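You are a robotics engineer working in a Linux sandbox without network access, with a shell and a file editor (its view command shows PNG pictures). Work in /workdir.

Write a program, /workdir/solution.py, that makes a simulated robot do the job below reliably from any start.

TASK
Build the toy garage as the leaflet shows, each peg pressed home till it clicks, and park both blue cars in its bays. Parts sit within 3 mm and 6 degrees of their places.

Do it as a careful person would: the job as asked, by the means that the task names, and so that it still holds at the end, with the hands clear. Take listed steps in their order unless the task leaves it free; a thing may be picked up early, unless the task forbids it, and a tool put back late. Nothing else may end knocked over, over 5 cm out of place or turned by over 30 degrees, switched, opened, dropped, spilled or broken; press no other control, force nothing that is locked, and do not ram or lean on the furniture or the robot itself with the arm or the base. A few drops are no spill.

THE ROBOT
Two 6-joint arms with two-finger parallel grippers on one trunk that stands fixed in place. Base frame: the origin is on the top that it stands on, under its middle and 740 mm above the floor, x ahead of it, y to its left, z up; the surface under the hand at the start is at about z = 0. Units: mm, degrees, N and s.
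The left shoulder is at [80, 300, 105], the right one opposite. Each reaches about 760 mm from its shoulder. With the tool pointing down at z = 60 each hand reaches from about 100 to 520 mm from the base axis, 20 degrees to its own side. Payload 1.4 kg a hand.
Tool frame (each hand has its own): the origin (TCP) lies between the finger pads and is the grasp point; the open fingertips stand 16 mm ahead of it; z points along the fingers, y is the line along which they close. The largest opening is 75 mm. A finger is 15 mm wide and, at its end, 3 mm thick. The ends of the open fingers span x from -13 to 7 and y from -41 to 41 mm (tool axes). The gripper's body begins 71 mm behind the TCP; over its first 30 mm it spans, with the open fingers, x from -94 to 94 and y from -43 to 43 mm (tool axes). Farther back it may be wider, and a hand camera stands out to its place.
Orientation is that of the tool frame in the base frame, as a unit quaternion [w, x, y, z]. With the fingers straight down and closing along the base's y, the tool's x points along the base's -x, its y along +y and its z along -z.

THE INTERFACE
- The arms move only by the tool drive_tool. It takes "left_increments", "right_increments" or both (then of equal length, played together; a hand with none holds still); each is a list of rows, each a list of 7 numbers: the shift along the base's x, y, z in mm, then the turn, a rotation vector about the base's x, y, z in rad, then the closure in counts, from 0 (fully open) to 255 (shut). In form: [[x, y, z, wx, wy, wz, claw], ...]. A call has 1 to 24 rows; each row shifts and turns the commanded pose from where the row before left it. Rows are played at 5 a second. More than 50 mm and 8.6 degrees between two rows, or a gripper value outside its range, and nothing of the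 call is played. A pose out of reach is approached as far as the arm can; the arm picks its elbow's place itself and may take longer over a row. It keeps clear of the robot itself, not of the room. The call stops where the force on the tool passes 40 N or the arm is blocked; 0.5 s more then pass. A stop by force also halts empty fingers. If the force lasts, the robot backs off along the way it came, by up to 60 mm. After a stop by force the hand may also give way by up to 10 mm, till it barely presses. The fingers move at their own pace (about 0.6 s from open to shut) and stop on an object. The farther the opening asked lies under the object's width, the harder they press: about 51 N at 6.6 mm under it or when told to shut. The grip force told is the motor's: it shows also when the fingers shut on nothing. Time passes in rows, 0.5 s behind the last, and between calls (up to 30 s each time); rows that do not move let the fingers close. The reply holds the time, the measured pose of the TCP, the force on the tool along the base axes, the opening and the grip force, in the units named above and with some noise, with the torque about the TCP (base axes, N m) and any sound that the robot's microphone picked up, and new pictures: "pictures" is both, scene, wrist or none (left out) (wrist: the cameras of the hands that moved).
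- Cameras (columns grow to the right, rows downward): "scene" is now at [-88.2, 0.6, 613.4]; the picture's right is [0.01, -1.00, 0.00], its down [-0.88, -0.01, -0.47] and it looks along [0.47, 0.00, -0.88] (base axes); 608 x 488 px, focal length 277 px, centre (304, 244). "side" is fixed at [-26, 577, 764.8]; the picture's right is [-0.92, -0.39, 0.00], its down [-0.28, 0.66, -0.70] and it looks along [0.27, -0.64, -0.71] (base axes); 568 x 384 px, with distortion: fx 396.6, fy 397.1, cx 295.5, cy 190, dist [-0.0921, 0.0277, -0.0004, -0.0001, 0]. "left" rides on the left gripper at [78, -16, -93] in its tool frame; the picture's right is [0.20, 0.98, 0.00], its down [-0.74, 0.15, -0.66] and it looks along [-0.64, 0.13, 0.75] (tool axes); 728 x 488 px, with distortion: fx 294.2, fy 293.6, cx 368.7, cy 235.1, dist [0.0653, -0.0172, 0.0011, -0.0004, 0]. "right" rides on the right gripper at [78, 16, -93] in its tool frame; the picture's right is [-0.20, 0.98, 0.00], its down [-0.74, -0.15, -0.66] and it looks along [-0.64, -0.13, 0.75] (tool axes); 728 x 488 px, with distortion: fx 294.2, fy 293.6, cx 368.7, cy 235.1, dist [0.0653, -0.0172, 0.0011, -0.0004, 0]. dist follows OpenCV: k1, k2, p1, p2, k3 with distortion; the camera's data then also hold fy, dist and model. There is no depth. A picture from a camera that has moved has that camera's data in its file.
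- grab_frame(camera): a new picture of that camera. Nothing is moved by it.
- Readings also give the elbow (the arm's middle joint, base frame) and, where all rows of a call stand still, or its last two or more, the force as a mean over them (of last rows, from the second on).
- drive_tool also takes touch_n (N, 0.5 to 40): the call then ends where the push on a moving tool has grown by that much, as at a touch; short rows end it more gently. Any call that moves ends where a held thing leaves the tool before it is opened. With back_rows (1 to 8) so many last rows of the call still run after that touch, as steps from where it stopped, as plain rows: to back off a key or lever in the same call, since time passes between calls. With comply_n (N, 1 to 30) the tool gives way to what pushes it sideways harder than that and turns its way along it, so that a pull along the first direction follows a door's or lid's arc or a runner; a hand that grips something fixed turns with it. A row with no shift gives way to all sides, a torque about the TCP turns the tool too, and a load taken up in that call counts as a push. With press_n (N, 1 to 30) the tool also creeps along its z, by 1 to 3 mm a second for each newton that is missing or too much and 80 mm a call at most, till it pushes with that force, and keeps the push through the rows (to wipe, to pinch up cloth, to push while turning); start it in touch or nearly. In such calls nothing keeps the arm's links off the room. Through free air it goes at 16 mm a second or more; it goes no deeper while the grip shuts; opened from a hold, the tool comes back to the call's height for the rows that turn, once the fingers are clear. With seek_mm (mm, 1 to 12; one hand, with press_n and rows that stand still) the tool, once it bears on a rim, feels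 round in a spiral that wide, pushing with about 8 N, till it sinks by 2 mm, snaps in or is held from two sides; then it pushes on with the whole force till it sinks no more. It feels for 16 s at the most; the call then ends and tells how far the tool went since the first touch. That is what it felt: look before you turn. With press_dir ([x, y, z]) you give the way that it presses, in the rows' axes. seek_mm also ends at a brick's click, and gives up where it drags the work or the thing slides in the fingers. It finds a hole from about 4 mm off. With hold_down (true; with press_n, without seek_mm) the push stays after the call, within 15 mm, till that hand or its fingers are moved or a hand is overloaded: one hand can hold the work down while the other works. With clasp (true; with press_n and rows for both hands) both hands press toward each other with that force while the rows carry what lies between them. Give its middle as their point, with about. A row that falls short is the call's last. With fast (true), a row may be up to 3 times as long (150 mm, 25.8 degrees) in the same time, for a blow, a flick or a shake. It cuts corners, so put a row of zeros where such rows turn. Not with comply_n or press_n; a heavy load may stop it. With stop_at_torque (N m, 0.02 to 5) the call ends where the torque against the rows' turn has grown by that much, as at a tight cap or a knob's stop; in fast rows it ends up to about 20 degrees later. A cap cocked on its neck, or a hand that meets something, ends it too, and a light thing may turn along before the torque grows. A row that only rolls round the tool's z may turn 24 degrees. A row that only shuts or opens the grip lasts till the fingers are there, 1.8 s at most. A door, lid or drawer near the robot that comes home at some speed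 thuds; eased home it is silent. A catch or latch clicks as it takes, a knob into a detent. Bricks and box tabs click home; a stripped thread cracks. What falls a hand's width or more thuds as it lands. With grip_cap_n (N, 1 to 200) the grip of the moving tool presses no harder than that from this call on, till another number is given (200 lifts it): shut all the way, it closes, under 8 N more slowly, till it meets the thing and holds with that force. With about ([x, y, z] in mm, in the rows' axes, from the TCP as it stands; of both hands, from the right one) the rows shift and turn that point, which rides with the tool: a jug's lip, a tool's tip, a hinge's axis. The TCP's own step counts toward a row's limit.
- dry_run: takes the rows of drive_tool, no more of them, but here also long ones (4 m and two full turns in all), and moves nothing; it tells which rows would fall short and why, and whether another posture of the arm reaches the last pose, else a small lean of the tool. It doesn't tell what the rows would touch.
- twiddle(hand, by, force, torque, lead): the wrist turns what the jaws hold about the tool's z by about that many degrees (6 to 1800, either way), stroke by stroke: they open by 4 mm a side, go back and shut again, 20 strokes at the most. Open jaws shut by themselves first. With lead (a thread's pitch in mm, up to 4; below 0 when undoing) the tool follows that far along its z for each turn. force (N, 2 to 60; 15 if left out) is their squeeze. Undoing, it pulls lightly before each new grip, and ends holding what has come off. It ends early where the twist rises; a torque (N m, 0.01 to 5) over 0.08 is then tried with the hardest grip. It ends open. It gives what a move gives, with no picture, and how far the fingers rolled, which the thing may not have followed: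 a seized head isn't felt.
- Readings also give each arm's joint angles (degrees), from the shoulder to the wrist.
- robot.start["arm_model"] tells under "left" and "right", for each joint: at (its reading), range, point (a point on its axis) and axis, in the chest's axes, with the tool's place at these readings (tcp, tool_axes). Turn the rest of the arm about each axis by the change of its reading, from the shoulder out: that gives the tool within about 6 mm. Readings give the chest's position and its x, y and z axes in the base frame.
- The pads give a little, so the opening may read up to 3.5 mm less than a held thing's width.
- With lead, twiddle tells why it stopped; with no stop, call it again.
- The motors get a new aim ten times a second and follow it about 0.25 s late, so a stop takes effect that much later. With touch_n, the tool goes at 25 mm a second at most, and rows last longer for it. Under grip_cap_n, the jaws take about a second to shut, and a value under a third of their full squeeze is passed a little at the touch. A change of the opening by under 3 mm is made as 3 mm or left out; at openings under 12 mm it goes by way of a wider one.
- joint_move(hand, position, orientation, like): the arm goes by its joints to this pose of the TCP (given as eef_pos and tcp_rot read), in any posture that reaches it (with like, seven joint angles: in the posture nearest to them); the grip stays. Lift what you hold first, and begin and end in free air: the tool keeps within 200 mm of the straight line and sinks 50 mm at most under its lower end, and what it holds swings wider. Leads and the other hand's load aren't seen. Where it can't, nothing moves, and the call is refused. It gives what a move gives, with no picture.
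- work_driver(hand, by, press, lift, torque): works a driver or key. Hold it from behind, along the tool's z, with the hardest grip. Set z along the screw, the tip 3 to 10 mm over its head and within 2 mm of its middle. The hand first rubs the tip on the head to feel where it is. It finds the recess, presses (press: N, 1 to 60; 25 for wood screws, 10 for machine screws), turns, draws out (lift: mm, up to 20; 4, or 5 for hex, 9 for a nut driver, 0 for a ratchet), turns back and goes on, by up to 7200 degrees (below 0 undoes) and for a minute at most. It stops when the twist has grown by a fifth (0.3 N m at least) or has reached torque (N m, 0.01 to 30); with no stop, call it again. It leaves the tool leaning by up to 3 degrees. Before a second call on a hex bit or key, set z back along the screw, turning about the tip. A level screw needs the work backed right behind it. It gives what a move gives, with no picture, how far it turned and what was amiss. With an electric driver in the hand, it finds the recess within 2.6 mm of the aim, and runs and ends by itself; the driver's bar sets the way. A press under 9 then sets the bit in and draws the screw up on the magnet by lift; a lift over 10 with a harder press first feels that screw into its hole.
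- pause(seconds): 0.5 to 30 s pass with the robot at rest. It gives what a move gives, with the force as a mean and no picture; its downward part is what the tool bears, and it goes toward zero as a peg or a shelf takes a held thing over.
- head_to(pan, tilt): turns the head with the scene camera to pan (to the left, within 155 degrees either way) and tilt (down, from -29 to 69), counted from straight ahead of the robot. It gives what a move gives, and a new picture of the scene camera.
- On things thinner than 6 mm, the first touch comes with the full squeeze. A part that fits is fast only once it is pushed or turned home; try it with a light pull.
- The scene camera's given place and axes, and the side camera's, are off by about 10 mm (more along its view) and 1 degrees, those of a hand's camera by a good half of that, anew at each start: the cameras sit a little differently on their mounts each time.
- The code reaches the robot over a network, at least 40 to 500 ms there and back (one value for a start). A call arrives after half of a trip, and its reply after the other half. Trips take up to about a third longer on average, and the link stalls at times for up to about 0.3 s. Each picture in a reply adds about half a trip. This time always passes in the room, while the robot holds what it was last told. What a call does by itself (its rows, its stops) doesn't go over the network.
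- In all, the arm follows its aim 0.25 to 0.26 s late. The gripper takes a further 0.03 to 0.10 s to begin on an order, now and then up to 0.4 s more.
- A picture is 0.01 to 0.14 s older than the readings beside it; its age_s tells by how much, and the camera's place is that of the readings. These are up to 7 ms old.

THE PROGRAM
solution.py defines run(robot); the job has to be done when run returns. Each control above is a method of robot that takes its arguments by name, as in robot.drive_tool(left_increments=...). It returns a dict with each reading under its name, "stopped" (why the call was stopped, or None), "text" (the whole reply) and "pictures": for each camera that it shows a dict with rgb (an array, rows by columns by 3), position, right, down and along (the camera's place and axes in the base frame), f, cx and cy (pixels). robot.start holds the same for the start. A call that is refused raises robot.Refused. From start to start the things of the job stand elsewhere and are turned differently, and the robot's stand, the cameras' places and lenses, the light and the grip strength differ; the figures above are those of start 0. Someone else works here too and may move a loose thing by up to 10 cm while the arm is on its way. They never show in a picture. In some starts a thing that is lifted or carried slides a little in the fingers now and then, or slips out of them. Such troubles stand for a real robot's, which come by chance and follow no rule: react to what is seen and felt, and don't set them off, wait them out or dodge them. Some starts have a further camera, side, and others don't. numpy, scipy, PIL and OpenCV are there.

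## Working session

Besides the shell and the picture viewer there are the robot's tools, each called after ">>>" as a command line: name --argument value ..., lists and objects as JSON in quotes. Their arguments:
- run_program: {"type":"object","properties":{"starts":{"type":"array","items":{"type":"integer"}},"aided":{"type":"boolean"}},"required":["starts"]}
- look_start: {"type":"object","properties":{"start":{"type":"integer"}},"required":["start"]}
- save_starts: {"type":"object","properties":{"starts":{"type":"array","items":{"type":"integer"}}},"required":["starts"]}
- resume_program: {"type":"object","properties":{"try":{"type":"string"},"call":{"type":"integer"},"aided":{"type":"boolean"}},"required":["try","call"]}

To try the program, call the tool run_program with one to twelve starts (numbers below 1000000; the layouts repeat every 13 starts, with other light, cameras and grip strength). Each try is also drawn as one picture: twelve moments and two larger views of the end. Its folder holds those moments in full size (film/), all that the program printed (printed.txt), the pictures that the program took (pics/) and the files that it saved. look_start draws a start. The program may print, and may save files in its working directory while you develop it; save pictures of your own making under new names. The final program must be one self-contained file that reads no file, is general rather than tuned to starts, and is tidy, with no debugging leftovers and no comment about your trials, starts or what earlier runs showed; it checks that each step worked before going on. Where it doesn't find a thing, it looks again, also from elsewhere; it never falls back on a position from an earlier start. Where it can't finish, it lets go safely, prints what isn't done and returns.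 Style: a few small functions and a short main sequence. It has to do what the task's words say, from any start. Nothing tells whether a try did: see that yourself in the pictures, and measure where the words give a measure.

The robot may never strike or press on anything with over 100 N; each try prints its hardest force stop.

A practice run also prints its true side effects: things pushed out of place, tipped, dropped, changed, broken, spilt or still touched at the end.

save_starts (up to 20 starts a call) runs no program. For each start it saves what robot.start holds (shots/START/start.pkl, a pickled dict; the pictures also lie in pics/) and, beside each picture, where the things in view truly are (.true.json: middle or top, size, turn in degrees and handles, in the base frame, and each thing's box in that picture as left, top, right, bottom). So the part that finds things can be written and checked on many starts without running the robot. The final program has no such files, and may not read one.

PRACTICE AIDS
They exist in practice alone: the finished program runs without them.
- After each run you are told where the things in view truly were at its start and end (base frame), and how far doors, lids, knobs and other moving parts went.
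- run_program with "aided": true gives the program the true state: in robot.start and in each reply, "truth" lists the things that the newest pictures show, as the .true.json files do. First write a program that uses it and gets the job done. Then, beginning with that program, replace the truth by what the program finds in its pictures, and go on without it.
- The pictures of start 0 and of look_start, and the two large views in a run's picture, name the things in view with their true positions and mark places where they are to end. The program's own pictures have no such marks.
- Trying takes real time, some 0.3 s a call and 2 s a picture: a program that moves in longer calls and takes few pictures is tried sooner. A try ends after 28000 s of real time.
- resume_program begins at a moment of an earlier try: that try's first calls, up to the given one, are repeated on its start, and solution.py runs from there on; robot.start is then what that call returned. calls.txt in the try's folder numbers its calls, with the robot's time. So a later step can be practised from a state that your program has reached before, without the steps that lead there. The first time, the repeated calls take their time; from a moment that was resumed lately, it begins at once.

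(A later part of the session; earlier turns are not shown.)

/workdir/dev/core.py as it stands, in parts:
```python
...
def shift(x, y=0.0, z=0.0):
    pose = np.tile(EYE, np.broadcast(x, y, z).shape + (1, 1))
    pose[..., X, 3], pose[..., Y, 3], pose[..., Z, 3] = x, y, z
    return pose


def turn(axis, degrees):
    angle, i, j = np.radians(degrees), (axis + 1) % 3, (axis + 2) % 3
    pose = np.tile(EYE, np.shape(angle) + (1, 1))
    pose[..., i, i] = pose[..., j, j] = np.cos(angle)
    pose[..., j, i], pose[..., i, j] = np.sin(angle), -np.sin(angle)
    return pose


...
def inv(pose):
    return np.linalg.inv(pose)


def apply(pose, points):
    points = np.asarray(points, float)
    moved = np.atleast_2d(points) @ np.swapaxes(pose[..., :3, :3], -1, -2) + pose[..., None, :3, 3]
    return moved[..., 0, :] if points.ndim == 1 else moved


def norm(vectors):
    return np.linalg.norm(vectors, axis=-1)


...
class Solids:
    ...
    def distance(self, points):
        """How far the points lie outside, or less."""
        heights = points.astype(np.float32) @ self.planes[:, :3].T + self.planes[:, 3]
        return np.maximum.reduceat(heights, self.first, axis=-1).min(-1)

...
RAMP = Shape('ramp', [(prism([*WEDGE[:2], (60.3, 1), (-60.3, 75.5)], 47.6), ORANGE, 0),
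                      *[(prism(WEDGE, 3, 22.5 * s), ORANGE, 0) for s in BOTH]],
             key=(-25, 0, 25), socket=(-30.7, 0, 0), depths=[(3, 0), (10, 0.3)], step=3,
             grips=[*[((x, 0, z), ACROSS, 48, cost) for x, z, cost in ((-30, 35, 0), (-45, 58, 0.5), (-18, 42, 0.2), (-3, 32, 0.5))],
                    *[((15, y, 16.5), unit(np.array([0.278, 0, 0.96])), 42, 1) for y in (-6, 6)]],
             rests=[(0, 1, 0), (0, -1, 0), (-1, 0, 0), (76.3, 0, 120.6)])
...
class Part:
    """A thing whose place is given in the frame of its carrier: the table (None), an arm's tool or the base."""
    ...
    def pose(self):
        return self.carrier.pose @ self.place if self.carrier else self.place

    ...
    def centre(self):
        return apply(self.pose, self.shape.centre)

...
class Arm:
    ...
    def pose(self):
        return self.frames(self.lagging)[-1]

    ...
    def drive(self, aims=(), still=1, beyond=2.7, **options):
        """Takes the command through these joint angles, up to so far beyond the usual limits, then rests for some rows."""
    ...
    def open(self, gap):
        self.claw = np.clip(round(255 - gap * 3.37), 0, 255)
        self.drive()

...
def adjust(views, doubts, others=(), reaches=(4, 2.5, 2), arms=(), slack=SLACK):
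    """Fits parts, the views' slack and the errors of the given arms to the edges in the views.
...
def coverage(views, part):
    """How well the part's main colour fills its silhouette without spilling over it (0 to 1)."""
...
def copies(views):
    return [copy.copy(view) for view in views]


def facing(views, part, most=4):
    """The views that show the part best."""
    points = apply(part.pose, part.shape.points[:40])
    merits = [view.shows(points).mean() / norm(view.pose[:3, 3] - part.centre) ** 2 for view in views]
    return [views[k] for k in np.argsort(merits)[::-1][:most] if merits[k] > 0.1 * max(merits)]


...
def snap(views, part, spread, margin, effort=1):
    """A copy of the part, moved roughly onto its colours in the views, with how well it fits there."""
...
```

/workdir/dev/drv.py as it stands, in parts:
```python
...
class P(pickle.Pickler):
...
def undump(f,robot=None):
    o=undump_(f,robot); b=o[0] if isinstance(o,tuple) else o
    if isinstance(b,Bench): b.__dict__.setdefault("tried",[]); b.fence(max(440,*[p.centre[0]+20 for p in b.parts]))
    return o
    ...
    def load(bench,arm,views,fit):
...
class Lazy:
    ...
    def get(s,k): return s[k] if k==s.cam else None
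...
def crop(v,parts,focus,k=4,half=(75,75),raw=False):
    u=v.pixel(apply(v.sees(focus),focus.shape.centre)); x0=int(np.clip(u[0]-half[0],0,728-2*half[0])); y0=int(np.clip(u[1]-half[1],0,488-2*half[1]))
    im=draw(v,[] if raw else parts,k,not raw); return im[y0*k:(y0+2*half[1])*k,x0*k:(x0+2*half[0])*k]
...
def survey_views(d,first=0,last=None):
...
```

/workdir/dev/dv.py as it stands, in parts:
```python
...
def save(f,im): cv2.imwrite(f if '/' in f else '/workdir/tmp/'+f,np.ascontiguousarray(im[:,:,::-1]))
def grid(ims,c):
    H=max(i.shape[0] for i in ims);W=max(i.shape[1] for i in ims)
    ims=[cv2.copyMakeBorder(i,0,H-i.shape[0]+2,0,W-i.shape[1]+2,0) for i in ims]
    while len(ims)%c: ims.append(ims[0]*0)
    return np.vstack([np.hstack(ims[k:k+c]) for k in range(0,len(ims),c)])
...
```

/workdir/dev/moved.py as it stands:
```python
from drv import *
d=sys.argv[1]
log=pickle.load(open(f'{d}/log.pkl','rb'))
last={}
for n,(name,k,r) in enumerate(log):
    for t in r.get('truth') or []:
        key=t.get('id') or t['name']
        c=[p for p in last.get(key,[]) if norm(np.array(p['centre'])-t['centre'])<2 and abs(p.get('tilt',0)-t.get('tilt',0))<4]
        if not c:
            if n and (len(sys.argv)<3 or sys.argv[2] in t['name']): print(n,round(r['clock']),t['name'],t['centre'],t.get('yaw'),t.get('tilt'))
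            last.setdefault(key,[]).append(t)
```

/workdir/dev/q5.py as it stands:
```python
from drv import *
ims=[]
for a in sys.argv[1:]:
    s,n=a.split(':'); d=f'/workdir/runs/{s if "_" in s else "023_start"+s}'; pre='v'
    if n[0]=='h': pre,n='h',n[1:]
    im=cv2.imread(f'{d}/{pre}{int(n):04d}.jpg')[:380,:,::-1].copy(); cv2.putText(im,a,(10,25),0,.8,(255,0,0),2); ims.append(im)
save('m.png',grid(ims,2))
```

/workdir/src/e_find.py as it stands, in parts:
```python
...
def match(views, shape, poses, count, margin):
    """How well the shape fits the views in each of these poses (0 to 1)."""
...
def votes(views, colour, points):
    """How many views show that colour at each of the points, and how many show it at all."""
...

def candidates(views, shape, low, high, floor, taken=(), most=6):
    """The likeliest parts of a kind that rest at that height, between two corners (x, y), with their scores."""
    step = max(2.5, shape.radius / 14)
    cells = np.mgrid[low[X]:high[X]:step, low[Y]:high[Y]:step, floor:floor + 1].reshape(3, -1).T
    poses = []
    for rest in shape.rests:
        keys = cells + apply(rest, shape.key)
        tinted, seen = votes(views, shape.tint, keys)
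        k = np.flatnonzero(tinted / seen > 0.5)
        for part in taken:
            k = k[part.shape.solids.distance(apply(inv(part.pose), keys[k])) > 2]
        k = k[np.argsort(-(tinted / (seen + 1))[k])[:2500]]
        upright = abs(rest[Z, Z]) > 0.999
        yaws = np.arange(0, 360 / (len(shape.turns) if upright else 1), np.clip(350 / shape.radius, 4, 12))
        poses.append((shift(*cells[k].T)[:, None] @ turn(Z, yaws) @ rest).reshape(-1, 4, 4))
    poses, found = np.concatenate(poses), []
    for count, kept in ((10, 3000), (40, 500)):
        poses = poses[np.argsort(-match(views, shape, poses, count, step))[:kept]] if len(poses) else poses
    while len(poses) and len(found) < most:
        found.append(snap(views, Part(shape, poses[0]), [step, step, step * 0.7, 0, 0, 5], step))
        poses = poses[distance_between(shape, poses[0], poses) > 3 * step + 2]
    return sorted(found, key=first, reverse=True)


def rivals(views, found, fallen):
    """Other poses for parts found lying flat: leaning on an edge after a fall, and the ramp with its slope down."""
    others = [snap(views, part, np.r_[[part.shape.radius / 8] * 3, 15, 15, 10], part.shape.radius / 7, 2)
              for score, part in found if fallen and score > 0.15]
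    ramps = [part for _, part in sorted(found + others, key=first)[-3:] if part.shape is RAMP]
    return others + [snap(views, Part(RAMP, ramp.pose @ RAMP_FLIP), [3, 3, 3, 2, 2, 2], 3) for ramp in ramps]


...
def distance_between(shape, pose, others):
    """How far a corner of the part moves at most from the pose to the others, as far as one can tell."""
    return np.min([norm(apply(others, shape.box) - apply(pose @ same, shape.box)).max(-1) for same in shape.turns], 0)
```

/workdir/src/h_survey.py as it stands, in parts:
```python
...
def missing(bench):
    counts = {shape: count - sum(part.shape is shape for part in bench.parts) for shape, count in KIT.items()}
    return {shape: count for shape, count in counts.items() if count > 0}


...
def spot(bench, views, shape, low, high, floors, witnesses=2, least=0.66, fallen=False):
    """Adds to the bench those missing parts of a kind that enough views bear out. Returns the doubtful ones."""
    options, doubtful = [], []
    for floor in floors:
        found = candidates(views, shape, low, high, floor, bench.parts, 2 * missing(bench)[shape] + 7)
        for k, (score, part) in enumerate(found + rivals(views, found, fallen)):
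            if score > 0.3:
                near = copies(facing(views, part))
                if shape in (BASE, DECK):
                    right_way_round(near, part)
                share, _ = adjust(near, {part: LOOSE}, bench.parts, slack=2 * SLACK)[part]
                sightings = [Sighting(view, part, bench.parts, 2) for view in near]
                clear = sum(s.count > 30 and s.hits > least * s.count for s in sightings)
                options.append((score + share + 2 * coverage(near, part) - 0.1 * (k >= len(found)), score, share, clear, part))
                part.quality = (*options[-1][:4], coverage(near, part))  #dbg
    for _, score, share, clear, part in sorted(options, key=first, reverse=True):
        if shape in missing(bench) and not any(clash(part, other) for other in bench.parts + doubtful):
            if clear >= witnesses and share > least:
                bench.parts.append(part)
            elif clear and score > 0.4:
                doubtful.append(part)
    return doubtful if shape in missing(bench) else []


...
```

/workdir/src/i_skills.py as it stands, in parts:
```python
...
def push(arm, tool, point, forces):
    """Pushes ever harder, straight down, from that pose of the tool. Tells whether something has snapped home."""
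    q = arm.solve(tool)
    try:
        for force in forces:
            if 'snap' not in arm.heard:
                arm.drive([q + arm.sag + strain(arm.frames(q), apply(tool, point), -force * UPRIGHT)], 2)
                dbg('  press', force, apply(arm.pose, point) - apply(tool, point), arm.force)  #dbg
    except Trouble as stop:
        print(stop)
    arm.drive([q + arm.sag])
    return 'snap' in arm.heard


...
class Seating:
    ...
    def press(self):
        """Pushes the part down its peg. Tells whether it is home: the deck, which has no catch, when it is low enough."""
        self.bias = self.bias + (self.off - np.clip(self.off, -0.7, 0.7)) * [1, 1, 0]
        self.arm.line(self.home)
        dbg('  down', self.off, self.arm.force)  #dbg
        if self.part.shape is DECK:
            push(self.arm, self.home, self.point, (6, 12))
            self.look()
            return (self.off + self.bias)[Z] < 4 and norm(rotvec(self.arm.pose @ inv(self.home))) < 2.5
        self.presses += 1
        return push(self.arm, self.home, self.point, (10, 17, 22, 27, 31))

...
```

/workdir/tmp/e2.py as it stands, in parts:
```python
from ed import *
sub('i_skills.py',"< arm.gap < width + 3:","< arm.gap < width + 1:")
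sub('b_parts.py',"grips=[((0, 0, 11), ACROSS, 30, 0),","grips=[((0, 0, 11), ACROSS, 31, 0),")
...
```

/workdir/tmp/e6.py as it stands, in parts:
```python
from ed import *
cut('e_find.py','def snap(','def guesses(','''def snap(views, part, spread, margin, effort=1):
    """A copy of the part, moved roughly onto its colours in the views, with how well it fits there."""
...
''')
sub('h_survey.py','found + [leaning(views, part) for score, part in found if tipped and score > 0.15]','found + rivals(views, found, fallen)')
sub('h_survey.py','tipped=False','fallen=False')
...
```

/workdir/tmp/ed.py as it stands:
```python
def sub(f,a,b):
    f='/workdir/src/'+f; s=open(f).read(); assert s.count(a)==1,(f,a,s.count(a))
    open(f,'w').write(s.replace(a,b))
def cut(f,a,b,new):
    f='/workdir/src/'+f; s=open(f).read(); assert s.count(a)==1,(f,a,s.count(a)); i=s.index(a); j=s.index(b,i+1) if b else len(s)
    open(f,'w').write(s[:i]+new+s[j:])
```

```bash
cd /workdir/dev; cat > z7.py <<'EOF'
# ramp episodes: accepted pose against the truth
from drv import *
core.dbg=lambda *a:None
EP=[('025_start31',0,97),('025_start31',565,585),('025_start31',719,729),('025_start31',864,877),('025_start45',440,447),('024_start31',0,None),('023_start18',0,None)]
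def episode(d,a,b):
    bench,views,log=survey_views(d,a,b)
    if a: 
        later=undump(f'/workdir/runs/{d}/cp{b:04d}.pkl'); bench.parts=later.parts; bench.base=later.base
    old=[p for p in bench.parts if p.shape is RAMP][0]; bench.parts.remove(old)
    T=[t for n,k,r in log[:(b or 60)+25] for t in r.get('truth') or [] if t['name']=='garage ramp' ]; 
    T=[t for n,k,r in log[(a or 0):(b or 60)+12] for t in r.get('truth') or [] if t['name']=='garage ramp'][0 if not a else -1]
    return bench,views,old,T
def tilt(p): return np.degrees(np.arccos(p.pose[2,2]))
def truth_fit(views,T):
    best=[]
    for az in range(0,360,30):
        p=Part(RAMP,shift(*T['centre'])@turn(Z,az)@turn(X,T['tilt'])@turn(Z,0)@shift(*-RAMP.centre))
        for sp in range(0,360,30):
            q=Part(RAMP,shift(*T['centre'])@turn(Z,az)@turn(X,T['tilt'])@turn(Z,sp)@shift(*-RAMP.centre)); best.append((coverage(facing(views,q,2),q),q))
    out=[]
    for c,q in sorted(best,key=first)[-3:]:
        s,q=snap(views,q,[6,6,6,8,8,8],8,2); near=copies(facing(views,q)); share,_=adjust(near,{q:LOOSE},(),slack=2*SLACK)[q]; out.append((coverage(near,q),share,s,q))
    return max(out,key=first)
if __name__=='__main__':
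  ims=[]
  for d,a,b in EP[:5]:
    bench,views,old,T=episode(d,a,b); c,share,s,tp=truth_fit(views,T)
    print(d,a,len(views),'truth',T['centre'],T['tilt'],'| accepted',old.centre.round(),round(tilt(old)),np.round(old.quality[1:],2),'| fit',tp.centre.round(),round(tilt(tp)),np.round([s,share,c],2),[round(coverage([v],tp),2) for v in facing(views,tp)],[round(coverage([v],old),2) for v in facing(views,tp)])
    V=facing(views,tp); ims+=[crop(v,[old],tp,1,(130,110)) for v in V]+[np.zeros((220,260,3),np.uint8)]*(4-len(V))
  save('m.png',grid(ims,4))
EOF
python z7.py
```

```text
025_start31 0 23 truth [228.0, 510.0, 45.0] 0 | accepted [225. 507.  47.] 66 [0.65 0.72 3.   0.89] | fit [227. 512.  47.] 0 [0.63 0.95 0.96] [np.float64(0.95), np.float64(0.93), np.float64(0.94), np.float64(0.96)] [np.float64(0.88), np.float64(0.59), np.float64(0.88), np.float64(0.89)]
025_start31 565 5 truth [313.0, 475.0, 65.0] 90 | accepted [312. 477.  66.] 90 [0.62 0.82 3.   0.78] | fit [309. 487.  71.] 84 [0.47 0.22 0.58] [np.float64(0.66), np.float64(0.53), np.float64(0.48), np.float64(0.58)] [np.float64(0.34), np.float64(0.95), np.float64(0.94), np.float64(0.33)]
025_start31 719 2 truth [287.0, 506.0, 52.0] 7 | accepted [280. 515.  16.] 154 [0.6  0.82 2.   0.92] | fit [286. 509.  53.] 7 [0.67 0.97 0.98] [np.float64(0.95), np.float64(0.96)] [np.float64(0.93), np.float64(0.88)]
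025_start31 864 2 truth [268.0, 532.0, 12.0] 146 | accepted [268. 535.  13.] 146 [0.76 0.77 2.   0.96] | fit [268. 535.  13.] 146 [0.76 0.77 0.96] [np.float64(0.94), np.float64(0.97)] [np.float64(0.94), np.float64(0.97)]
025_start45 440 2 truth [188.0, 505.0, 28.0] 90 | accepted [181. 507.  29.] 90 [0.79 1.   2.   0.97] | fit [181. 507.  29.] 90 [0.78 1.   0.97] [np.float64(0.97), np.float64(0.99)] [np.float64(0.97), np.float64(0.99)]
```

View /workdir/tmp/m.png

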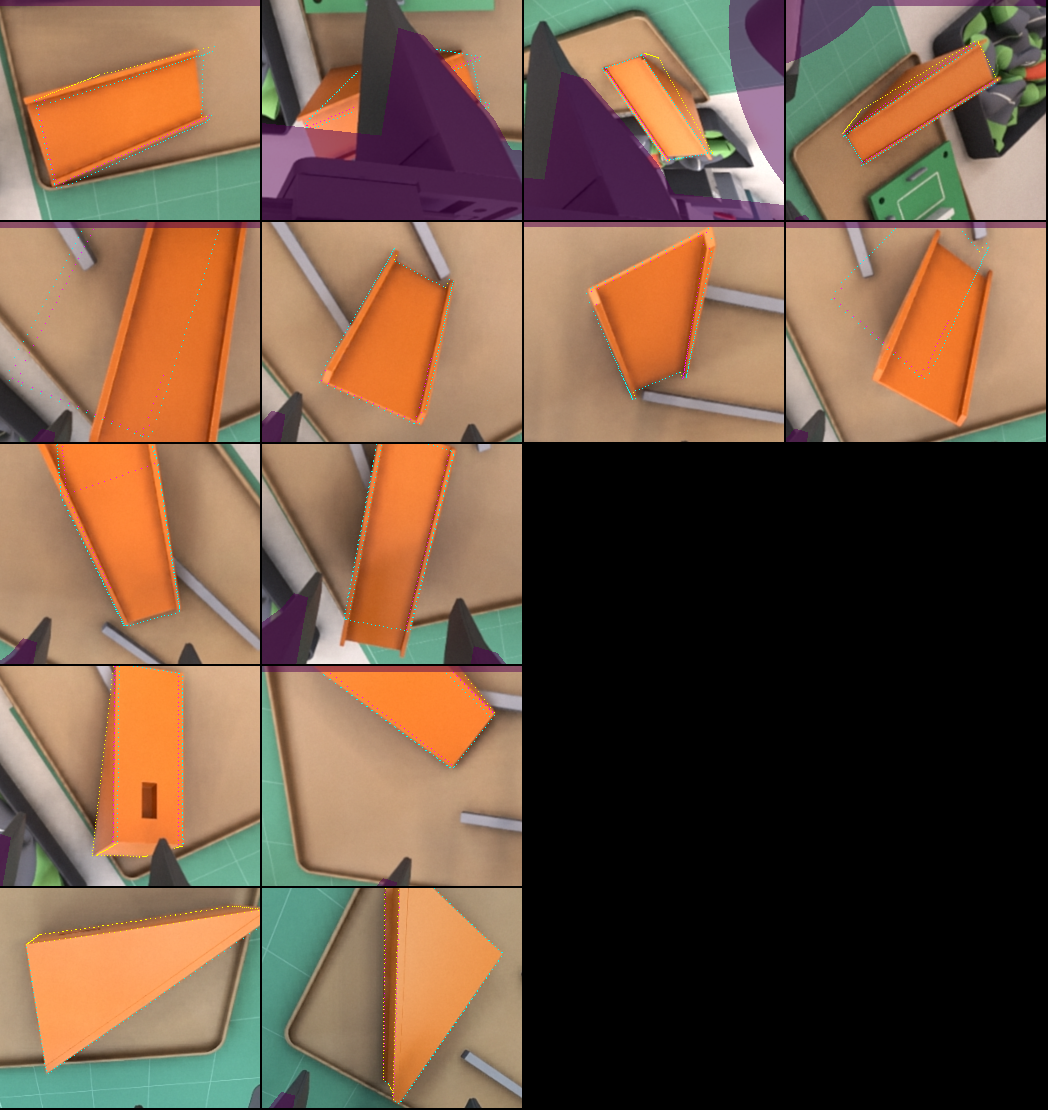

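```bash
cd /workdir/dev; sed -n 344,400p ../runs/025_start31/out.txt | grep -v "  line\|  open\|direct\|via\|aimed" | cut -c1-150; ls ../runs/025_start31/ | grep "^[hv]06[0-7]" | tr '\n' ' '
```

```text
== checkpoint 585 ramp cpu 153 clock 1181.0
pick ramp [312.19 476.77  65.95] left (np.int64(48), np.int64(61)) [-0.  0. -1.]
    [591] look left [-0.26 -1.04 -0.3   0.23  0.05  0.47] tray:0.91/69 ramp:1.00/181
      track ramp [0.9  0.83 0.47 0.83 0.65] [-1.28  0.75  0.1  -0.    0.   -0.14]
    [594] look left [ 0.54 -0.61  0.45  0.07 -0.11 -0.06] tray:0.91/67 ramp:0.98/206
      track ramp [0.88 0.81 0.58 0.81 0.81] [ 0.    0.   -0.05  0.01  0.01  0.  ]
  at grasp [ 0.33 -1.32 -0.25 -0.05 -0.49 -0.27] [-0.8  0.2  1.3]
  gap 47.5 48 [0.7 0.2 0.5]
      track ramp [0.86 0.79 0.79 0.79 0.61] [-0.67  0.08 -0.27  0.03 -0.1   0.1 ]
    [602] load left 0.86 slid [-0.72  0.08  0.5   0.03  0.5   0.1 ] truth-mine [-4.03  1.15 -1.52] tilt 90/90
hand over 48 [ -9.41  -8.15 137.55 -16.07 -50.13 -86.52]
      track ramp [0.84 0.77 0.77 0.77 0.73] [-0.09  0.11  0.   -0.01 -0.06  0.06]
    [607] load left 0.84 slid [-0.82  0.11  0.5  -0.01  0.43  0.06] truth-mine [ 1.23  1.19 -1.35] tilt 103/103
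    [611] look right [ 0.39 -0.13  3.4   0.14  0.42 -0.24] ramp:0.99/296
    [614] look right [-0.96 -0.24 -0.15 -0.11 -0.18 -0.  ] ramp:0.96/136
  at grasp [-0.42  0.5  -0.16 -0.37 -0.22 -0.06] [-1.  -2.2 -0.3]
  gap 47.0 48 [-0.5 -0.5 -0.9]
      track ramp [0.87 0.8  0.8  0.8  0.4 ] [ 0.31  0.09 -0.38  0.24 -0.24  0.12]
    [628] load right 0.87 slid [ 1.31  0.09 -0.28  0.23  0.09  0.12] truth-mine [ 1.79  1.   -1.73] tilt 104/103
hand over 48 [ 33.7  -22.6  148.28 -37.02  26.15  96.87]
      track ramp [0.86 0.79 0.79 0.51 0.4 ] [-0.06  0.07  0.14  0.34  0.06  0.02]
    [633] load right 0.86 slid [ 1.25  0.07 -0.15  0.34  0.15  0.02] truth-mine [-1.14 -1.18 -2.45] tilt 88/89
    [639] look left [-2.54  0.71  1.09 -0.09 -0.46  0.32] ramp:0.98/110
    [642] look left [-0.51 -0.46 -0.29 -0.2  -0.28 -0.21] ramp:0.96/110
  at grasp [ 0.27  0.51  0.77  0.23 -0.3   0.19] [ 0.3  0.  -0.4]
  gap 47.2 48 [ 0.  -0.8 -0.3]
      track ramp [0.89 0.82 0.82 0.82 0.82] [-0.49  0.11  0.58 -0.01 -0.16 -0.02]
    [655] load left 0.89 slid [-0.46  0.11 -0.25 -0.01  0.23 -0.02] truth-mine [-1.35 -0.86 -2.74] tilt 88/88
seat left [ 0.  0. -1.] [  -2.54    0.11   41.75 -179.99    0.04    0.36]
  watcher 359 [   2.56 -314.24  109.96] 1.0 0.37
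    [664] look right [-1.37 -0.55  2.6   0.1   0.06 -0.29] base:0.72/180 pillar:0.95/64 pillar:0.00/0 pillar:1.00/13 pillar:0.97/35 pump:0.86/65 pump:
    [665] look left [-0.12 -0.96 -0.25  0.16  0.15  0.08] base:0.99/96 pillar:0.97/39 pillar:0.00/0 pump:0.00/0 pump:0.00/0
      track ramp [0.9  0.83 0.83 0.83 0.83] [ 0.11  0.1  -0.21  0.04  0.13 -0.06]
    [665] load left 0.90 slid [-0.35  0.1  -0.46  0.04  0.35 -0.06] truth-mine [-0.04 -0.75 -1.56] tilt 2/1
      track ramp [0.92 0.85 0.86 0.86 0.85] [ 2.19  1.92 -3.41 -0.09 -0.61  0.18]
      cross 0.92 [ 1.01  2.8  -1.05] [ 0.78  0.31 -0.45]
    [665] load left 0.92 slid [-0.35  0.1  -0.46  0.04  0.35 -0.06] truth-mine [ 0.75 -0.49 -1.1 ] tilt 2/1
  off [-11.09   2.21  36.31] [ 1.17 -0.3   0.58]
    [668] look right [-0.07 -0.47  0.2  -0.12 -0.08  0.06] base:0.64/135 pillar:0.97/67 pillar:0.00/0 pillar:1.00/13 pillar:0.93/28 pump:0.89/66 pump:
    [669] look left [ 0.44  0.46 -0.79 -0.18 -0.01 -0.01] base:0.99/101 pillar:0.97/34 pillar:0.00/0 pump:0.00/0 pump:0.00/0
      track ramp [0.9  0.83 0.83 0.84 0.83] [-0.07  0.11 -0.09  0.03 -0.05 -0.07]
    [669] load left 0.90 slid [-0.42  0.11 -0.55  0.03  0.3  -0.07] truth-mine [ 0.16 -0.26 -1.25] tilt 1/1
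      track ramp [0.94 0.87 0.87 0.88 0.88] [ 3.22  1.17 -4.14  0.23 -0.43  0.49]
h0602.jpg h0607.jpg h0628.jpg h0633.jpg h0655.jpg h0664.jpg h0665.jpg h0668.jpg h0669.jpg v0611.jpg v0614.jpg v0639.jpg v0642.jpg v0664.jpg v0665.jpg v0668.jpg v0669.jpg 
```

```bash
cd /workdir/dev; sed -n 400,430p ../runs/025_start31/out.txt | grep -v "  line\|  open\|direct\|via\|track\|cross" | cut -c1-150; python moved.py ../runs/025_start31 "garage base"; python q5.py 025_start31:668 025_start31:h669 025_start31:669 025_start31:h668
```

```text
    [669] load left 0.94 slid [-0.42  0.11 -0.55  0.03  0.3  -0.07] truth-mine [ 1.11  0.05 -0.7 ] tilt 1/1
  off [-0.83  1.88 14.82] [ 0.69 -0.18 -0.12]
  aimed [ 0. -0.  0.] [ 0.89 -1.09 13.16] [ 0.49  0.65 -0.12]
  pecked [-1.73  0.92  3.95] [-1.6  0.8  1.6]
  down [ 0.64 -0.15  3.25] [ 1.3 -0.2  3.2]
  press 10 [0.49 0.14 1.56] [ 3.  -1.  10.4]
  press 17 [0.59 0.4  0.91] [ 4.1  0.  15.3]
  press 22 [0.39 0.6  0.46] [ 2.8  0.4 20.4]
  press 27 [-1.69  1.7  -2.16] [ 2.6  0.2 24.1]
  press 31 [-2.52  1.98 -3.28] [ 3.3 -1.2 25.8]
    [686] look right [ 0.13  0.08 -0.42  0.07  0.02  0.  ] base:0.64/133 pillar:0.94/65 pillar:0.00/0 pillar:1.00/12 pillar:0.96/25 pump:0.86/65 pump:
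    [687] look left [ 0.28 -0.11  0.15  0.11 -0.01 -0.02] base:0.98/100 pillar:0.97/33 pillar:0.00/0 pump:0.00/0 pump:0.00/0
    [687] load left 0.93 slid [-0.46  0.1  -0.55  0.03  0.71 -0.08] truth-mine [-0.09 -0.11 -1.57] tilt 1/0
    [687] load left 0.94 slid [-0.46  0.1  -0.55  0.03  0.71 -0.08] truth-mine [ 0.81  0.14 -0.92] tilt 1/0
  off [ 0.46 -0.58 13.83] [-0.22  0.22  0.04]
  aimed [ 0.09 -0.06 -0.03] [ 1.08 -0.89 12.55] [-0.12  0.42  0.04]
  pecked [-1.19  0.53  4.01] [0.1 0.  0.8]
  down [0.62 0.33 2.29] [ 2.8 -0.6  2.3]
  press 10 [0.05 0.29 1.02] [ 1.8 -0.3  8.7]
  press 17 [-0.27  0.37 -0.34] [ 3.   1.6 15.3]
  press 22 [-0.37  0.42 -0.66] [ 3.5  0.2 19.9]
  press 27 [-2.38  1.39 -2.64] [ 2.5  0.2 22.8]
  press 31 [-3.19  1.76 -4.42] [ 3.7 -0.3 27.6]
a ramp goes down without a click
  search [300.   498.55  15.  ] 1 {'ramp': 1} 0
  search [286.3  508.53  51.6 ] 1 {'ramp': 1} 1
```

View /workdir/tmp/m.png

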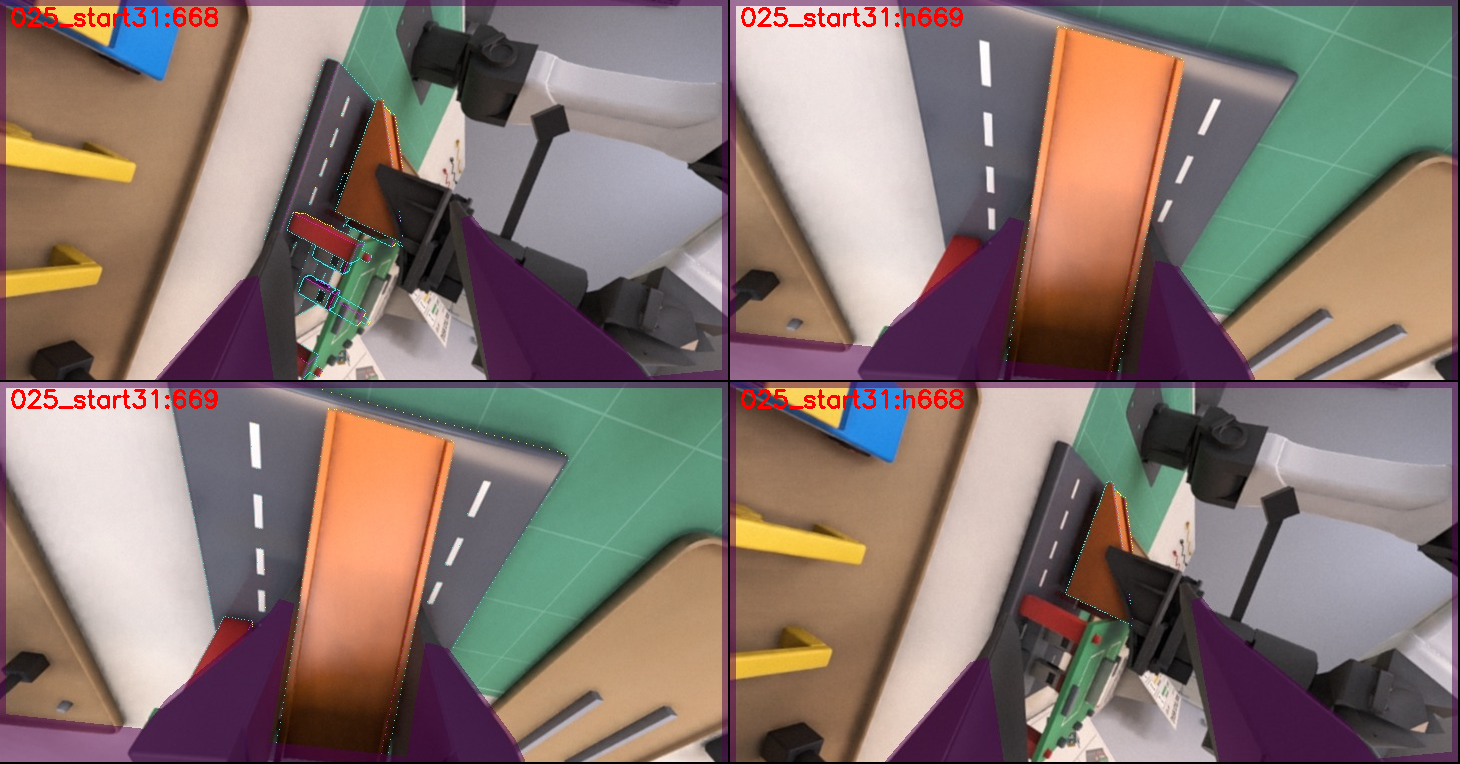

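```bash
cd /workdir/dev; sed -n 560,587p ../runs/025_start31/out.txt | grep -v "  line\|  open\|direct\|via\|track\|cross\|look" | cut -c1-150; cat > z8.py <<'EOF'
import glob,re,collections,numpy as np
R=collections.defaultdict(list)
for f in sorted(glob.glob('/workdir/runs/02[345]_start*/out.txt')):
    kind=None; seq=[]; snapped=False
    def flush():
        global seq,snapped
        if seq and kind!='deck': R[kind].append((snapped,seq[-1][0],seq[-2][1] if len(seq)>1 else 0,seq[-1][1],f.split('/')[3][2:].replace('_start','_')))
        seq=[]; snapped=False
    for l in open(f):
        if l.startswith('== check'): flush(); kind=l.split()[3]
        elif l.startswith('  down'): flush()
        elif 'snap' in l: snapped=True
        elif l.startswith('  press'):
            v=[float(x) for x in re.findall(r'-?\d+\.?\d*',l)]; seq.append((int(v[0]),v[-1]))
    flush()
for k,v in R.items():
    print(k,sorted(collections.Counter(x[1] for x in v if x[0]).items()),'max before click',sorted(x[2] for x in v if x[0])[-4:],'no click',[(x[3],x[4]) for x in v if not x[0]])
EOF
python z8.py; python - <<'EOF'
import pickle,glob
for d in sorted(glob.glob('/workdir/runs/025_start*')):
    log=pickle.load(open(d+'/log.pkl','rb')); T={}
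    for n,k,r in log:
        for t in r.get('truth') or []:
            if t['name'] in('garage ramp','garage base'): T[t['name']]=t
    print(d[-7:],[(t['centre'],t['foot_top_z']) for t in T.values()])
log=pickle.load(open('/workdir/runs/025_start31/log.pkl','rb'))
for i in range(672,705):
    print([ (i,t['centre'],t['foot_top_z'],t['tilt']) for t in log[i][2].get('truth') or [] if t['name']=='garage ramp'][:1],end='') if log[i][2].get('truth') else 0
EOF
```

```text
seat left [-0.    0.01 -1.  ] [ -3.4    0.12  42.55 179.69  -0.85   0.26]
  watcher 417 [  84.77 -324.29  115.55] 1.0 0.46
    [952] load left 0.91 slid [ 0.45  0.07  0.24  0.36 -0.07 -0.53] truth-mine [-3.33 -1.93 -1.18] tilt 0/0
    [952] load left 0.91 slid [ 0.45  0.07  0.24  0.36 -0.07 -0.53] truth-mine [-1.54 -1.53 -0.49] tilt 0/0
  off [-18.88  -7.02  23.31] [ 0.33  0.36 -0.48]
    [956] load left 0.91 slid [ 0.42  0.08  0.21  0.33 -0.15 -0.53] truth-mine [-0.88 -0.95 -0.64] tilt 1/1
    [956] load left 0.89 slid [ 0.42  0.08  0.21  0.33 -0.15 -0.53] truth-mine [-0.42 -0.84 -0.14] tilt 1/1
  off [ 1.58  0.01 14.13] [-0.61 -0.02  0.05]
  aimed [ 0. -0. -0.] [ 0.33 -0.33 12.45] [-0.34  0.44  0.05]
  pecked [-2.09  0.39  3.55] [-1.2  0.3  1.7]
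  down [0.4  0.06 2.68] [ 1.8 -0.8  3.2]
  press 10 [0.01 0.1  1.12] [ 1.3  0.4 10. ]
  press 17 [-0.14  0.27  0.59] [ 3.4 -1.3 17.4]
  press 22 [-0.34  0.42  0.08] [ 4.4  0.  21.7]
  press 27 [-1.99  1.43 -2.11] [ 2.1 -0.2 24.4]
    [969] left  {'heard': 'snap'}
  press 31 [-2.64  1.62 -3.73] [ 3.4  0.2 27. ]
== checkpoint 974 sign cpu 206 clock 1910.5
pump [(17, 18), (22, 42)] max before click [16.1, 16.3, 16.3, 16.5] no click [(29.3, '3_18'), (29.3, '3_18'), (30.4, '3_18')]
pillar [(17, 48), (22, 67), (31, 1)] max before click [15.4, 15.7, 16.1, 23.4] no click [(30.8, '3_14'), (25.6, '5_36')]
ramp [(17, 3), (22, 13), (27, 7), (31, 2)] max before click [21.0, 22.1, 24.4, 25.4] no click [(23.9, '4_31'), (23.4, '4_31'), (24.5, '4_31'), (24.1, '4_31'), (24.3, '4_31'), (24.0, '4_31'), (22.5, '4_31'), (22.3, '4_31'), (23.3, '4_31'), (21.1, '4_31'), (21.5, '4_31'), (22.8, '4_31'), (24.0, '4_31'), (23.9, '4_31'), (24.9, '4_31'), (24.0, '4_31'), (24.5, '4_31'), (23.1, '4_31'), (25.5, '4_31'), (22.9, '4_31'), (23.4, '4_31'), (24.4, '4_31'), (23.3, '4_31'), (24.5, '4_31'), (25.8, '5_31'), (27.6, '5_31'), (23.3, '5_31'), (23.9, '5_31')]
sign [(17, 14), (22, 11)] max before click [14.4, 14.5, 14.5, 14.8] no click []
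lamp [(17, 24), (22, 25)] max before click [14.4, 14.7, 14.8, 14.9] no click [(27.4, '3_19'), (26.2, '3_19'), (26.9, '3_19'), (28.8, '3_19'), (28.8, '3_19')]
railing [(17, 3), (22, 15), (27, 24), (31, 2)] max before click [21.3, 21.4, 21.6, 21.9] no click [(27.5, '3_15')]
start31 [([310.0, 198.0, 12.0], [0.0, 24.0]), ([234.0, 193.0, 55.0], [14.0, 96.0])]
start32 [([296.0, 263.0, 12.0], [0.0, 24.0]), ([289.0, 186.0, 55.0], [14.0, 96.0])]
start33 [([241.0, 129.0, 12.0], [0.0, 24.0]), ([165.0, 125.0, 55.0], [14.0, 96.0])]
start36 [([334.0, 185.0, 12.0], [0.0, 24.0]), ([341.0, 261.0, 55.0], [14.0, 96.0])]
start40 [([320.0, 208.0, 12.0], [0.0, 24.0]), ([248.0, 184.0, 55.0], [14.0, 96.0])]
start41 [([459.0, 180.0, 12.0], [0.0, 24.0]), ([252.0, 516.0, 28.0], [4.0, 52.0])]
start43 [([301.0, 201.0, 12.0], [0.0, 24.0]), ([302.0, 125.0, 55.0], [14.0, 96.0])]
start45 [([295.0, 263.0, 12.0], [0.0, 24.0]), ([188.0, 505.0, 28.0], [4.0, 52.0])]
start50 [([263.0, -189.0, 12.0], [0.0, 24.0]), ([274.0, -114.0, 55.0], [14.0, 96.0])]
start51 [([307.0, -191.0, 12.0], [0.0, 24.0]), ([242.0, -230.0, 55.0], [14.0, 96.0])]
[(672, [236.0, 191.0, 68.0], [26.0, 109.0], 1)][(673, [236.0, 191.0, 68.0], [26.0, 109.0], 1)][(674, [235.0, 192.0, 59.0], [16.0, 103.0], 2)][(676, [233.0, 193.0, 57.0], [15.0, 99.0], 1)][(677, [233.0, 193.0, 56.0], [14.0, 98.0], 1)][(678, [234.0, 193.0, 56.0], [14.0, 98.0], 1)][(679, [234.0, 193.0, 56.0], [14.0, 97.0], 1)][(680, [234.0, 193.0, 56.0], [14.0, 97.0], 1)][(681, [234.0, 193.0, 56.0], [14.0, 97.0], 1)][(683, [234.0, 193.0, 57.0], [15.0, 98.0], 1)][(685, [234.0, 193.0, 68.0], [26.0, 110.0], 1)][(686, [235.0, 192.0, 68.0], [27.0, 110.0], 1)][(687, [235.0, 192.0, 68.0], [27.0, 110.0], 1)][(688, [235.0, 193.0, 68.0], [26.0, 109.0], 0)][(689, [235.0, 192.0, 68.0], [26.0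, 109.0], 0)][(691, [235.0, 192.0, 60.0], [17.0, 103.0], 2)][(693, [233.0, 193.0, 57.0], [15.0, 99.0], 1)][(694, [233.0, 193.0, 56.0], [14.0, 99.0], 1)][(695, [233.0, 193.0, 56.0], [14.0, 98.0], 1)][(696, [233.0, 193.0, 56.0], [14.0, 97.0], 1)][(697, [233.0, 193.0, 56.0], [14.0, 97.0], 1)][(698, [233.0, 193.0, 56.0], [14.0, 97.0], 1)][(700, [233.0, 193.0, 56.0], [14.0, 98.0], 1)][(702, [235.0, 192.0, 67.0], [25.0, 108.0], 1)][(703, [235.0, 192.0, 67.0], [25.0, 109.0], 1)]
```

```bash
cd /workdir/tmp; cat > e4.py <<'EOF'
from ed import *
sub('i_skills.py',"            if 'snap' not in arm.heard:\n                arm.drive([q + arm.sag + strain","            if 'snap' not in arm.heard and norm(arm.force) < 31:\n                arm.drive([q + arm.sag + strain")
sub('i_skills.py',"(10, 17, 22, 27, 31))","(10, 17, 22, 27, 31, 35, 39))")
cut('e_find.py',"def candidates(","def rivals(",'''def candidates(views, shape, low, high, floor, taken=(), most=6):
    """The likeliest parts of a kind at that height between two corners (x, y), so many for each way it can rest."""
    step, found = max(2.5, shape.radius / 14), []
    cells = np.mgrid[low[X]:high[X]:step, low[Y]:high[Y]:step, floor:floor + 1].reshape(3, -1).T
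    for rest in shape.rests:
        keys = cells + apply(rest, shape.key)
        tinted, seen = votes(views, shape.tint, keys)
        k = np.flatnonzero(tinted / seen > 0.5)
        for part in taken:
            k = k[part.shape.solids.distance(apply(inv(part.pose), keys[k])) > 2]
        k = k[np.argsort(-(tinted / (seen + 1))[k])[:2500]]
        upright = abs(rest[Z, Z]) > 0.999
        yaws = np.arange(0, 360 / (len(shape.turns) if upright else 1), np.clip(350 / shape.radius, 4, 12))
        poses = (shift(*cells[k].T)[:, None] @ turn(Z, yaws) @ rest).reshape(-1, 4, 4)
        for count, kept in ((10, 3000), (40, 500)):
            poses = poses[np.argsort(-match(views, shape, poses, count, step))[:kept]] if len(poses) else poses
        for _ in range(most):
            if len(poses):
                found.append(snap(views, Part(shape, poses[0]), [step, step, step * 0.7, 0, 0, 5], step))
                poses = poses[distance_between(shape, poses[0], poses) > 3 * step + 2]
    return sorted(found, key=first, reverse=True)


''')
sub('h_survey.py',"2 * missing(bench)[shape] + 7)","2 * missing(bench)[shape] + 3)")
EOF
python e4.py; cd ..; python build.py; cd dev; cat > z9.py <<'EOF'
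from z7 import *
for d,a,b in EP[:5]:
    bench,views,old,T=episode(d,a,b); c=np.array(T['centre'][:2])
    if a==565: views=views[-2:]
    for fallen in (False,True):
        t=time.time(); n=len(bench.parts); db=spot(bench,views,RAMP,c-170,c+170,[2],fallen=fallen); p=bench.parts.pop() if len(bench.parts)>n else None
        print(d,a,T['centre'],T['tilt'],fallen,'->',p and (p.centre.round(),round(tilt(p)),np.round(p.quality[1:],2)),[(q.centre.round(),round(tilt(q))) for q in db],round(time.time()-t,1))
bench,views,old,T=episode('025_start31',0,70); print(len(views))
db=spot(bench,views,RAMP,np.array([-60, bench.middle - 520]), np.array([520, bench.middle + 480]),[2]); print([(q.centre.round(),round(tilt(q)),np.round(q.quality,2)) for q in db+bench.parts[-1:] if q.shape is RAMP])
EOF
python z9.py
```

```text
025_start31 0 [228.0, 510.0, 45.0] 0 False -> (array([227., 512.,  47.]), 0, array([0.63, 0.98, 4.  , 0.96])) [] 3.3
025_start31 0 [228.0, 510.0, 45.0] 0 True -> (array([227., 512.,  47.]), 0, array([0.63, 0.98, 4.  , 0.96])) [] 8.2
025_start31 565 [313.0, 475.0, 65.0] 90 False -> (array([312., 477.,  66.]), 90, array([0.86, 0.99, 2.  , 0.97])) [] 1.4
025_start31 565 [313.0, 475.0, 65.0] 90 True -> (array([312., 477.,  66.]), 90, array([0.86, 0.99, 2.  , 0.97])) [] 4.0
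025_start31 719 [287.0, 506.0, 52.0] 7 False -> None [(array([290., 505.,  42.]), 0)] 1.8
025_start31 719 [287.0, 506.0, 52.0] 7 True -> (array([281., 512.,  52.]), 17, array([0.67, 0.75, 2.  , 0.94])) [] 4.4
025_start31 864 [268.0, 532.0, 12.0] 146 False -> None [(array([267., 533.,  23.]), 143)] 1.6
025_start31 864 [268.0, 532.0, 12.0] 146 True -> (array([268., 535.,  13.]), 146, array([0.76, 0.77, 2.  , 0.96])) [] 4.2
025_start45 440 [188.0, 505.0, 28.0] 90 False -> (array([181., 507.,  29.]), 90, array([0.78, 1.  , 2.  , 0.97])) [] 1.9
025_start45 440 [188.0, 505.0, 28.0] 90 True -> (array([181., 507.,  29.]), 90, array([0.78, 1.  , 2.  , 0.97])) [] 4.6
18
[(array([227., 513.,  47.]), 0, array([3.54, 0.64, 0.98, 4.  , 0.96]))]
```

```bash
cd /workdir; cat runs/02[45]_start*/out.txt | grep -v "^ \|^==\|^pick\|^seat\|^hand over\|^The garage\|^cpu" | sed 's/left\|right//' | cut -c1-60 | sort | uniq -c | sort -rn | head -30; grep -c "does not go home" runs/02[345]_start*/out.txt | grep -v ":0"; grep -n "^[a-zA-Z=]" runs/025_start41/out.txt | sed -n '25,75p' | cut -c1-110
```

```text
     11 the  arm cannot go that way
      9 no way to take a pillar to its place
      9 no way to take a car to its place
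      9 no car is to be seen
      6 a pillar is not where it was
      4 the ramp does not go home
      4 the pillar does not go home
      4 the  hand does not see what it is to take
      4 a ramp is not where it was
      2 the  hand has missed
      2 the  hand has met something
      2 a ramp goes down without a click
      2 a pump is not where it was
      2 a lamp is not where it was
      1 the  arm was stopped: stopped in row 7 (right hand): the hel
      1 the  arm was stopped: stopped in row 7 (left hand): the held
      1 the  arm was stopped: stopped in row 6 (left hand): the forc
      1 the  arm was stopped: stopped in row 5 (left hand): the forc
      1 the  arm was stopped: stopped in row 4 (left hand): the held
      1 the  arm was stopped: stopped in row 3 (left hand): the forc
      1 the  arm was stopped: stopped in row 22 (left hand): the hel
      1 the  arm was stopped: stopped in row 11 (left hand): the hel
      1 the  arm was stopped: stopped in row 10 (right hand): the he
      1 the  arm was stopped: stopped in row 1 (right hand): the hel
      1 the  arm cannot reach so far
      1 no free way for the  arm
      1 a railing is not where it was
      1 a pillar cannot be seated as it is held
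      1 a base is not where it was
      1 ValueError: not enough values to unpack (expected 3, got 0)
runs/023_start16/out.txt:4
runs/023_start18/out.txt:4
runs/023_start19/out.txt:1
runs/023_start24/out.txt:3
runs/023_start25/out.txt:4
runs/024_start31/out.txt:5
runs/025_start41/out.txt:4
155:pick pillar [ 477.48 -156.25   13.92] right (np.int64(18), np.int64(31)) [-0.03  0.01 -1.  ]
169:hand over 18 [ 38.23  -3.13  92.55  64.3   15.94 -74.8 ]
182:seat left [ 0.07  0.48 -0.87] [  0.08  -1.22  55.91 111.09 110.63 -28.59]
208:== checkpoint 423 pillar cpu 178 clock 991.4
209:pick pillar [461.36 -62.44  28.77] right (np.int64(18), np.int64(31)) [ 0.16  0.29 -0.94]
213:a lamp is not where it was
217:== checkpoint 444 pillar cpu 191 clock 1046.7
218:pick pillar [ 456.55 -118.41   23.21] right (np.int64(18), np.int64(31)) [ 0.04  0.24 -0.97]
232:hand over 18 [ 11.37   6.72 116.76  46.24  46.31  77.14]
245:seat left [-0.04 -0.26 -0.97] [ -0.3   -1.94  54.14 119.23 119.3  -15.99]
369:the pillar does not go home
370:== checkpoint 568 pillar cpu 211 clock 1286.9
372:seat left [ 0.03  0.27 -0.96] [ -0.19  -2.32  53.81 118.92 118.58 -15.86]
496:the pillar does not go home
497:== checkpoint 655 pillar cpu 234 clock 1461.5
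498:pick pillar [364.03 -34.26  57.81] left (np.int64(18), np.int64(31)) [-0.02 -0.26 -0.96]
511:seat left [ 0.03  0.25 -0.97] [ -1.94   0.28  58.43 178.3    0.01 -22.45]
635:the pillar does not go home
636:== checkpoint 764 pillar cpu 256 clock 1672.2
638:seat left [-0.01 -0.26 -0.97] [ -1.38   0.35  58.79 178.2   -0.04 -23.25]
662:a pillar is not where it was
665:== checkpoint 820 pillar cpu 269 clock 1788.0
666:pick pillar [340.48 -47.99  56.43] left (np.int64(18), np.int64(31)) [ 0.23 -0.11 -0.97]
679:seat left [-0.02 -0.25 -0.97] [ -0.14   1.92  64.15 119.5  119.71 -15.86]
738:the left arm was stopped: stopped in row 3 (left hand): the force on the tool passed its limit at 40 N (th
739:== checkpoint 911 pillar cpu 282 clock 1958.4
740:pick pillar [339.65 -47.13  55.91] left (np.int64(18), np.int64(31)) [-0.01 -0.   -1.  ]
753:seat left [-0.01  0.01 -1.  ] [   0.02   -0.26   31.26    0.18 -179.71    1.04]
874:the pillar does not go home
875:== checkpoint 1006 pillar cpu 303 clock 2146.1
877:seat left [-0.   -0.01 -1.  ] [   0.82   -0.34   30.57    0.11 -179.46   -0.17]
881:a base is not where it was
882:== checkpoint 1039 pillar cpu 307 clock 2214.3
885:hand over 18 [-31.05 -19.85 136.19 -30.06 -35.71  -4.93]
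895:the right hand has missed
896:Giving up: the right hand has missed. Not in place: pillar, pillar, pillar, deck, ramp, sign, lamp, lamp, 
897:cpu 310.022051075 1077
```

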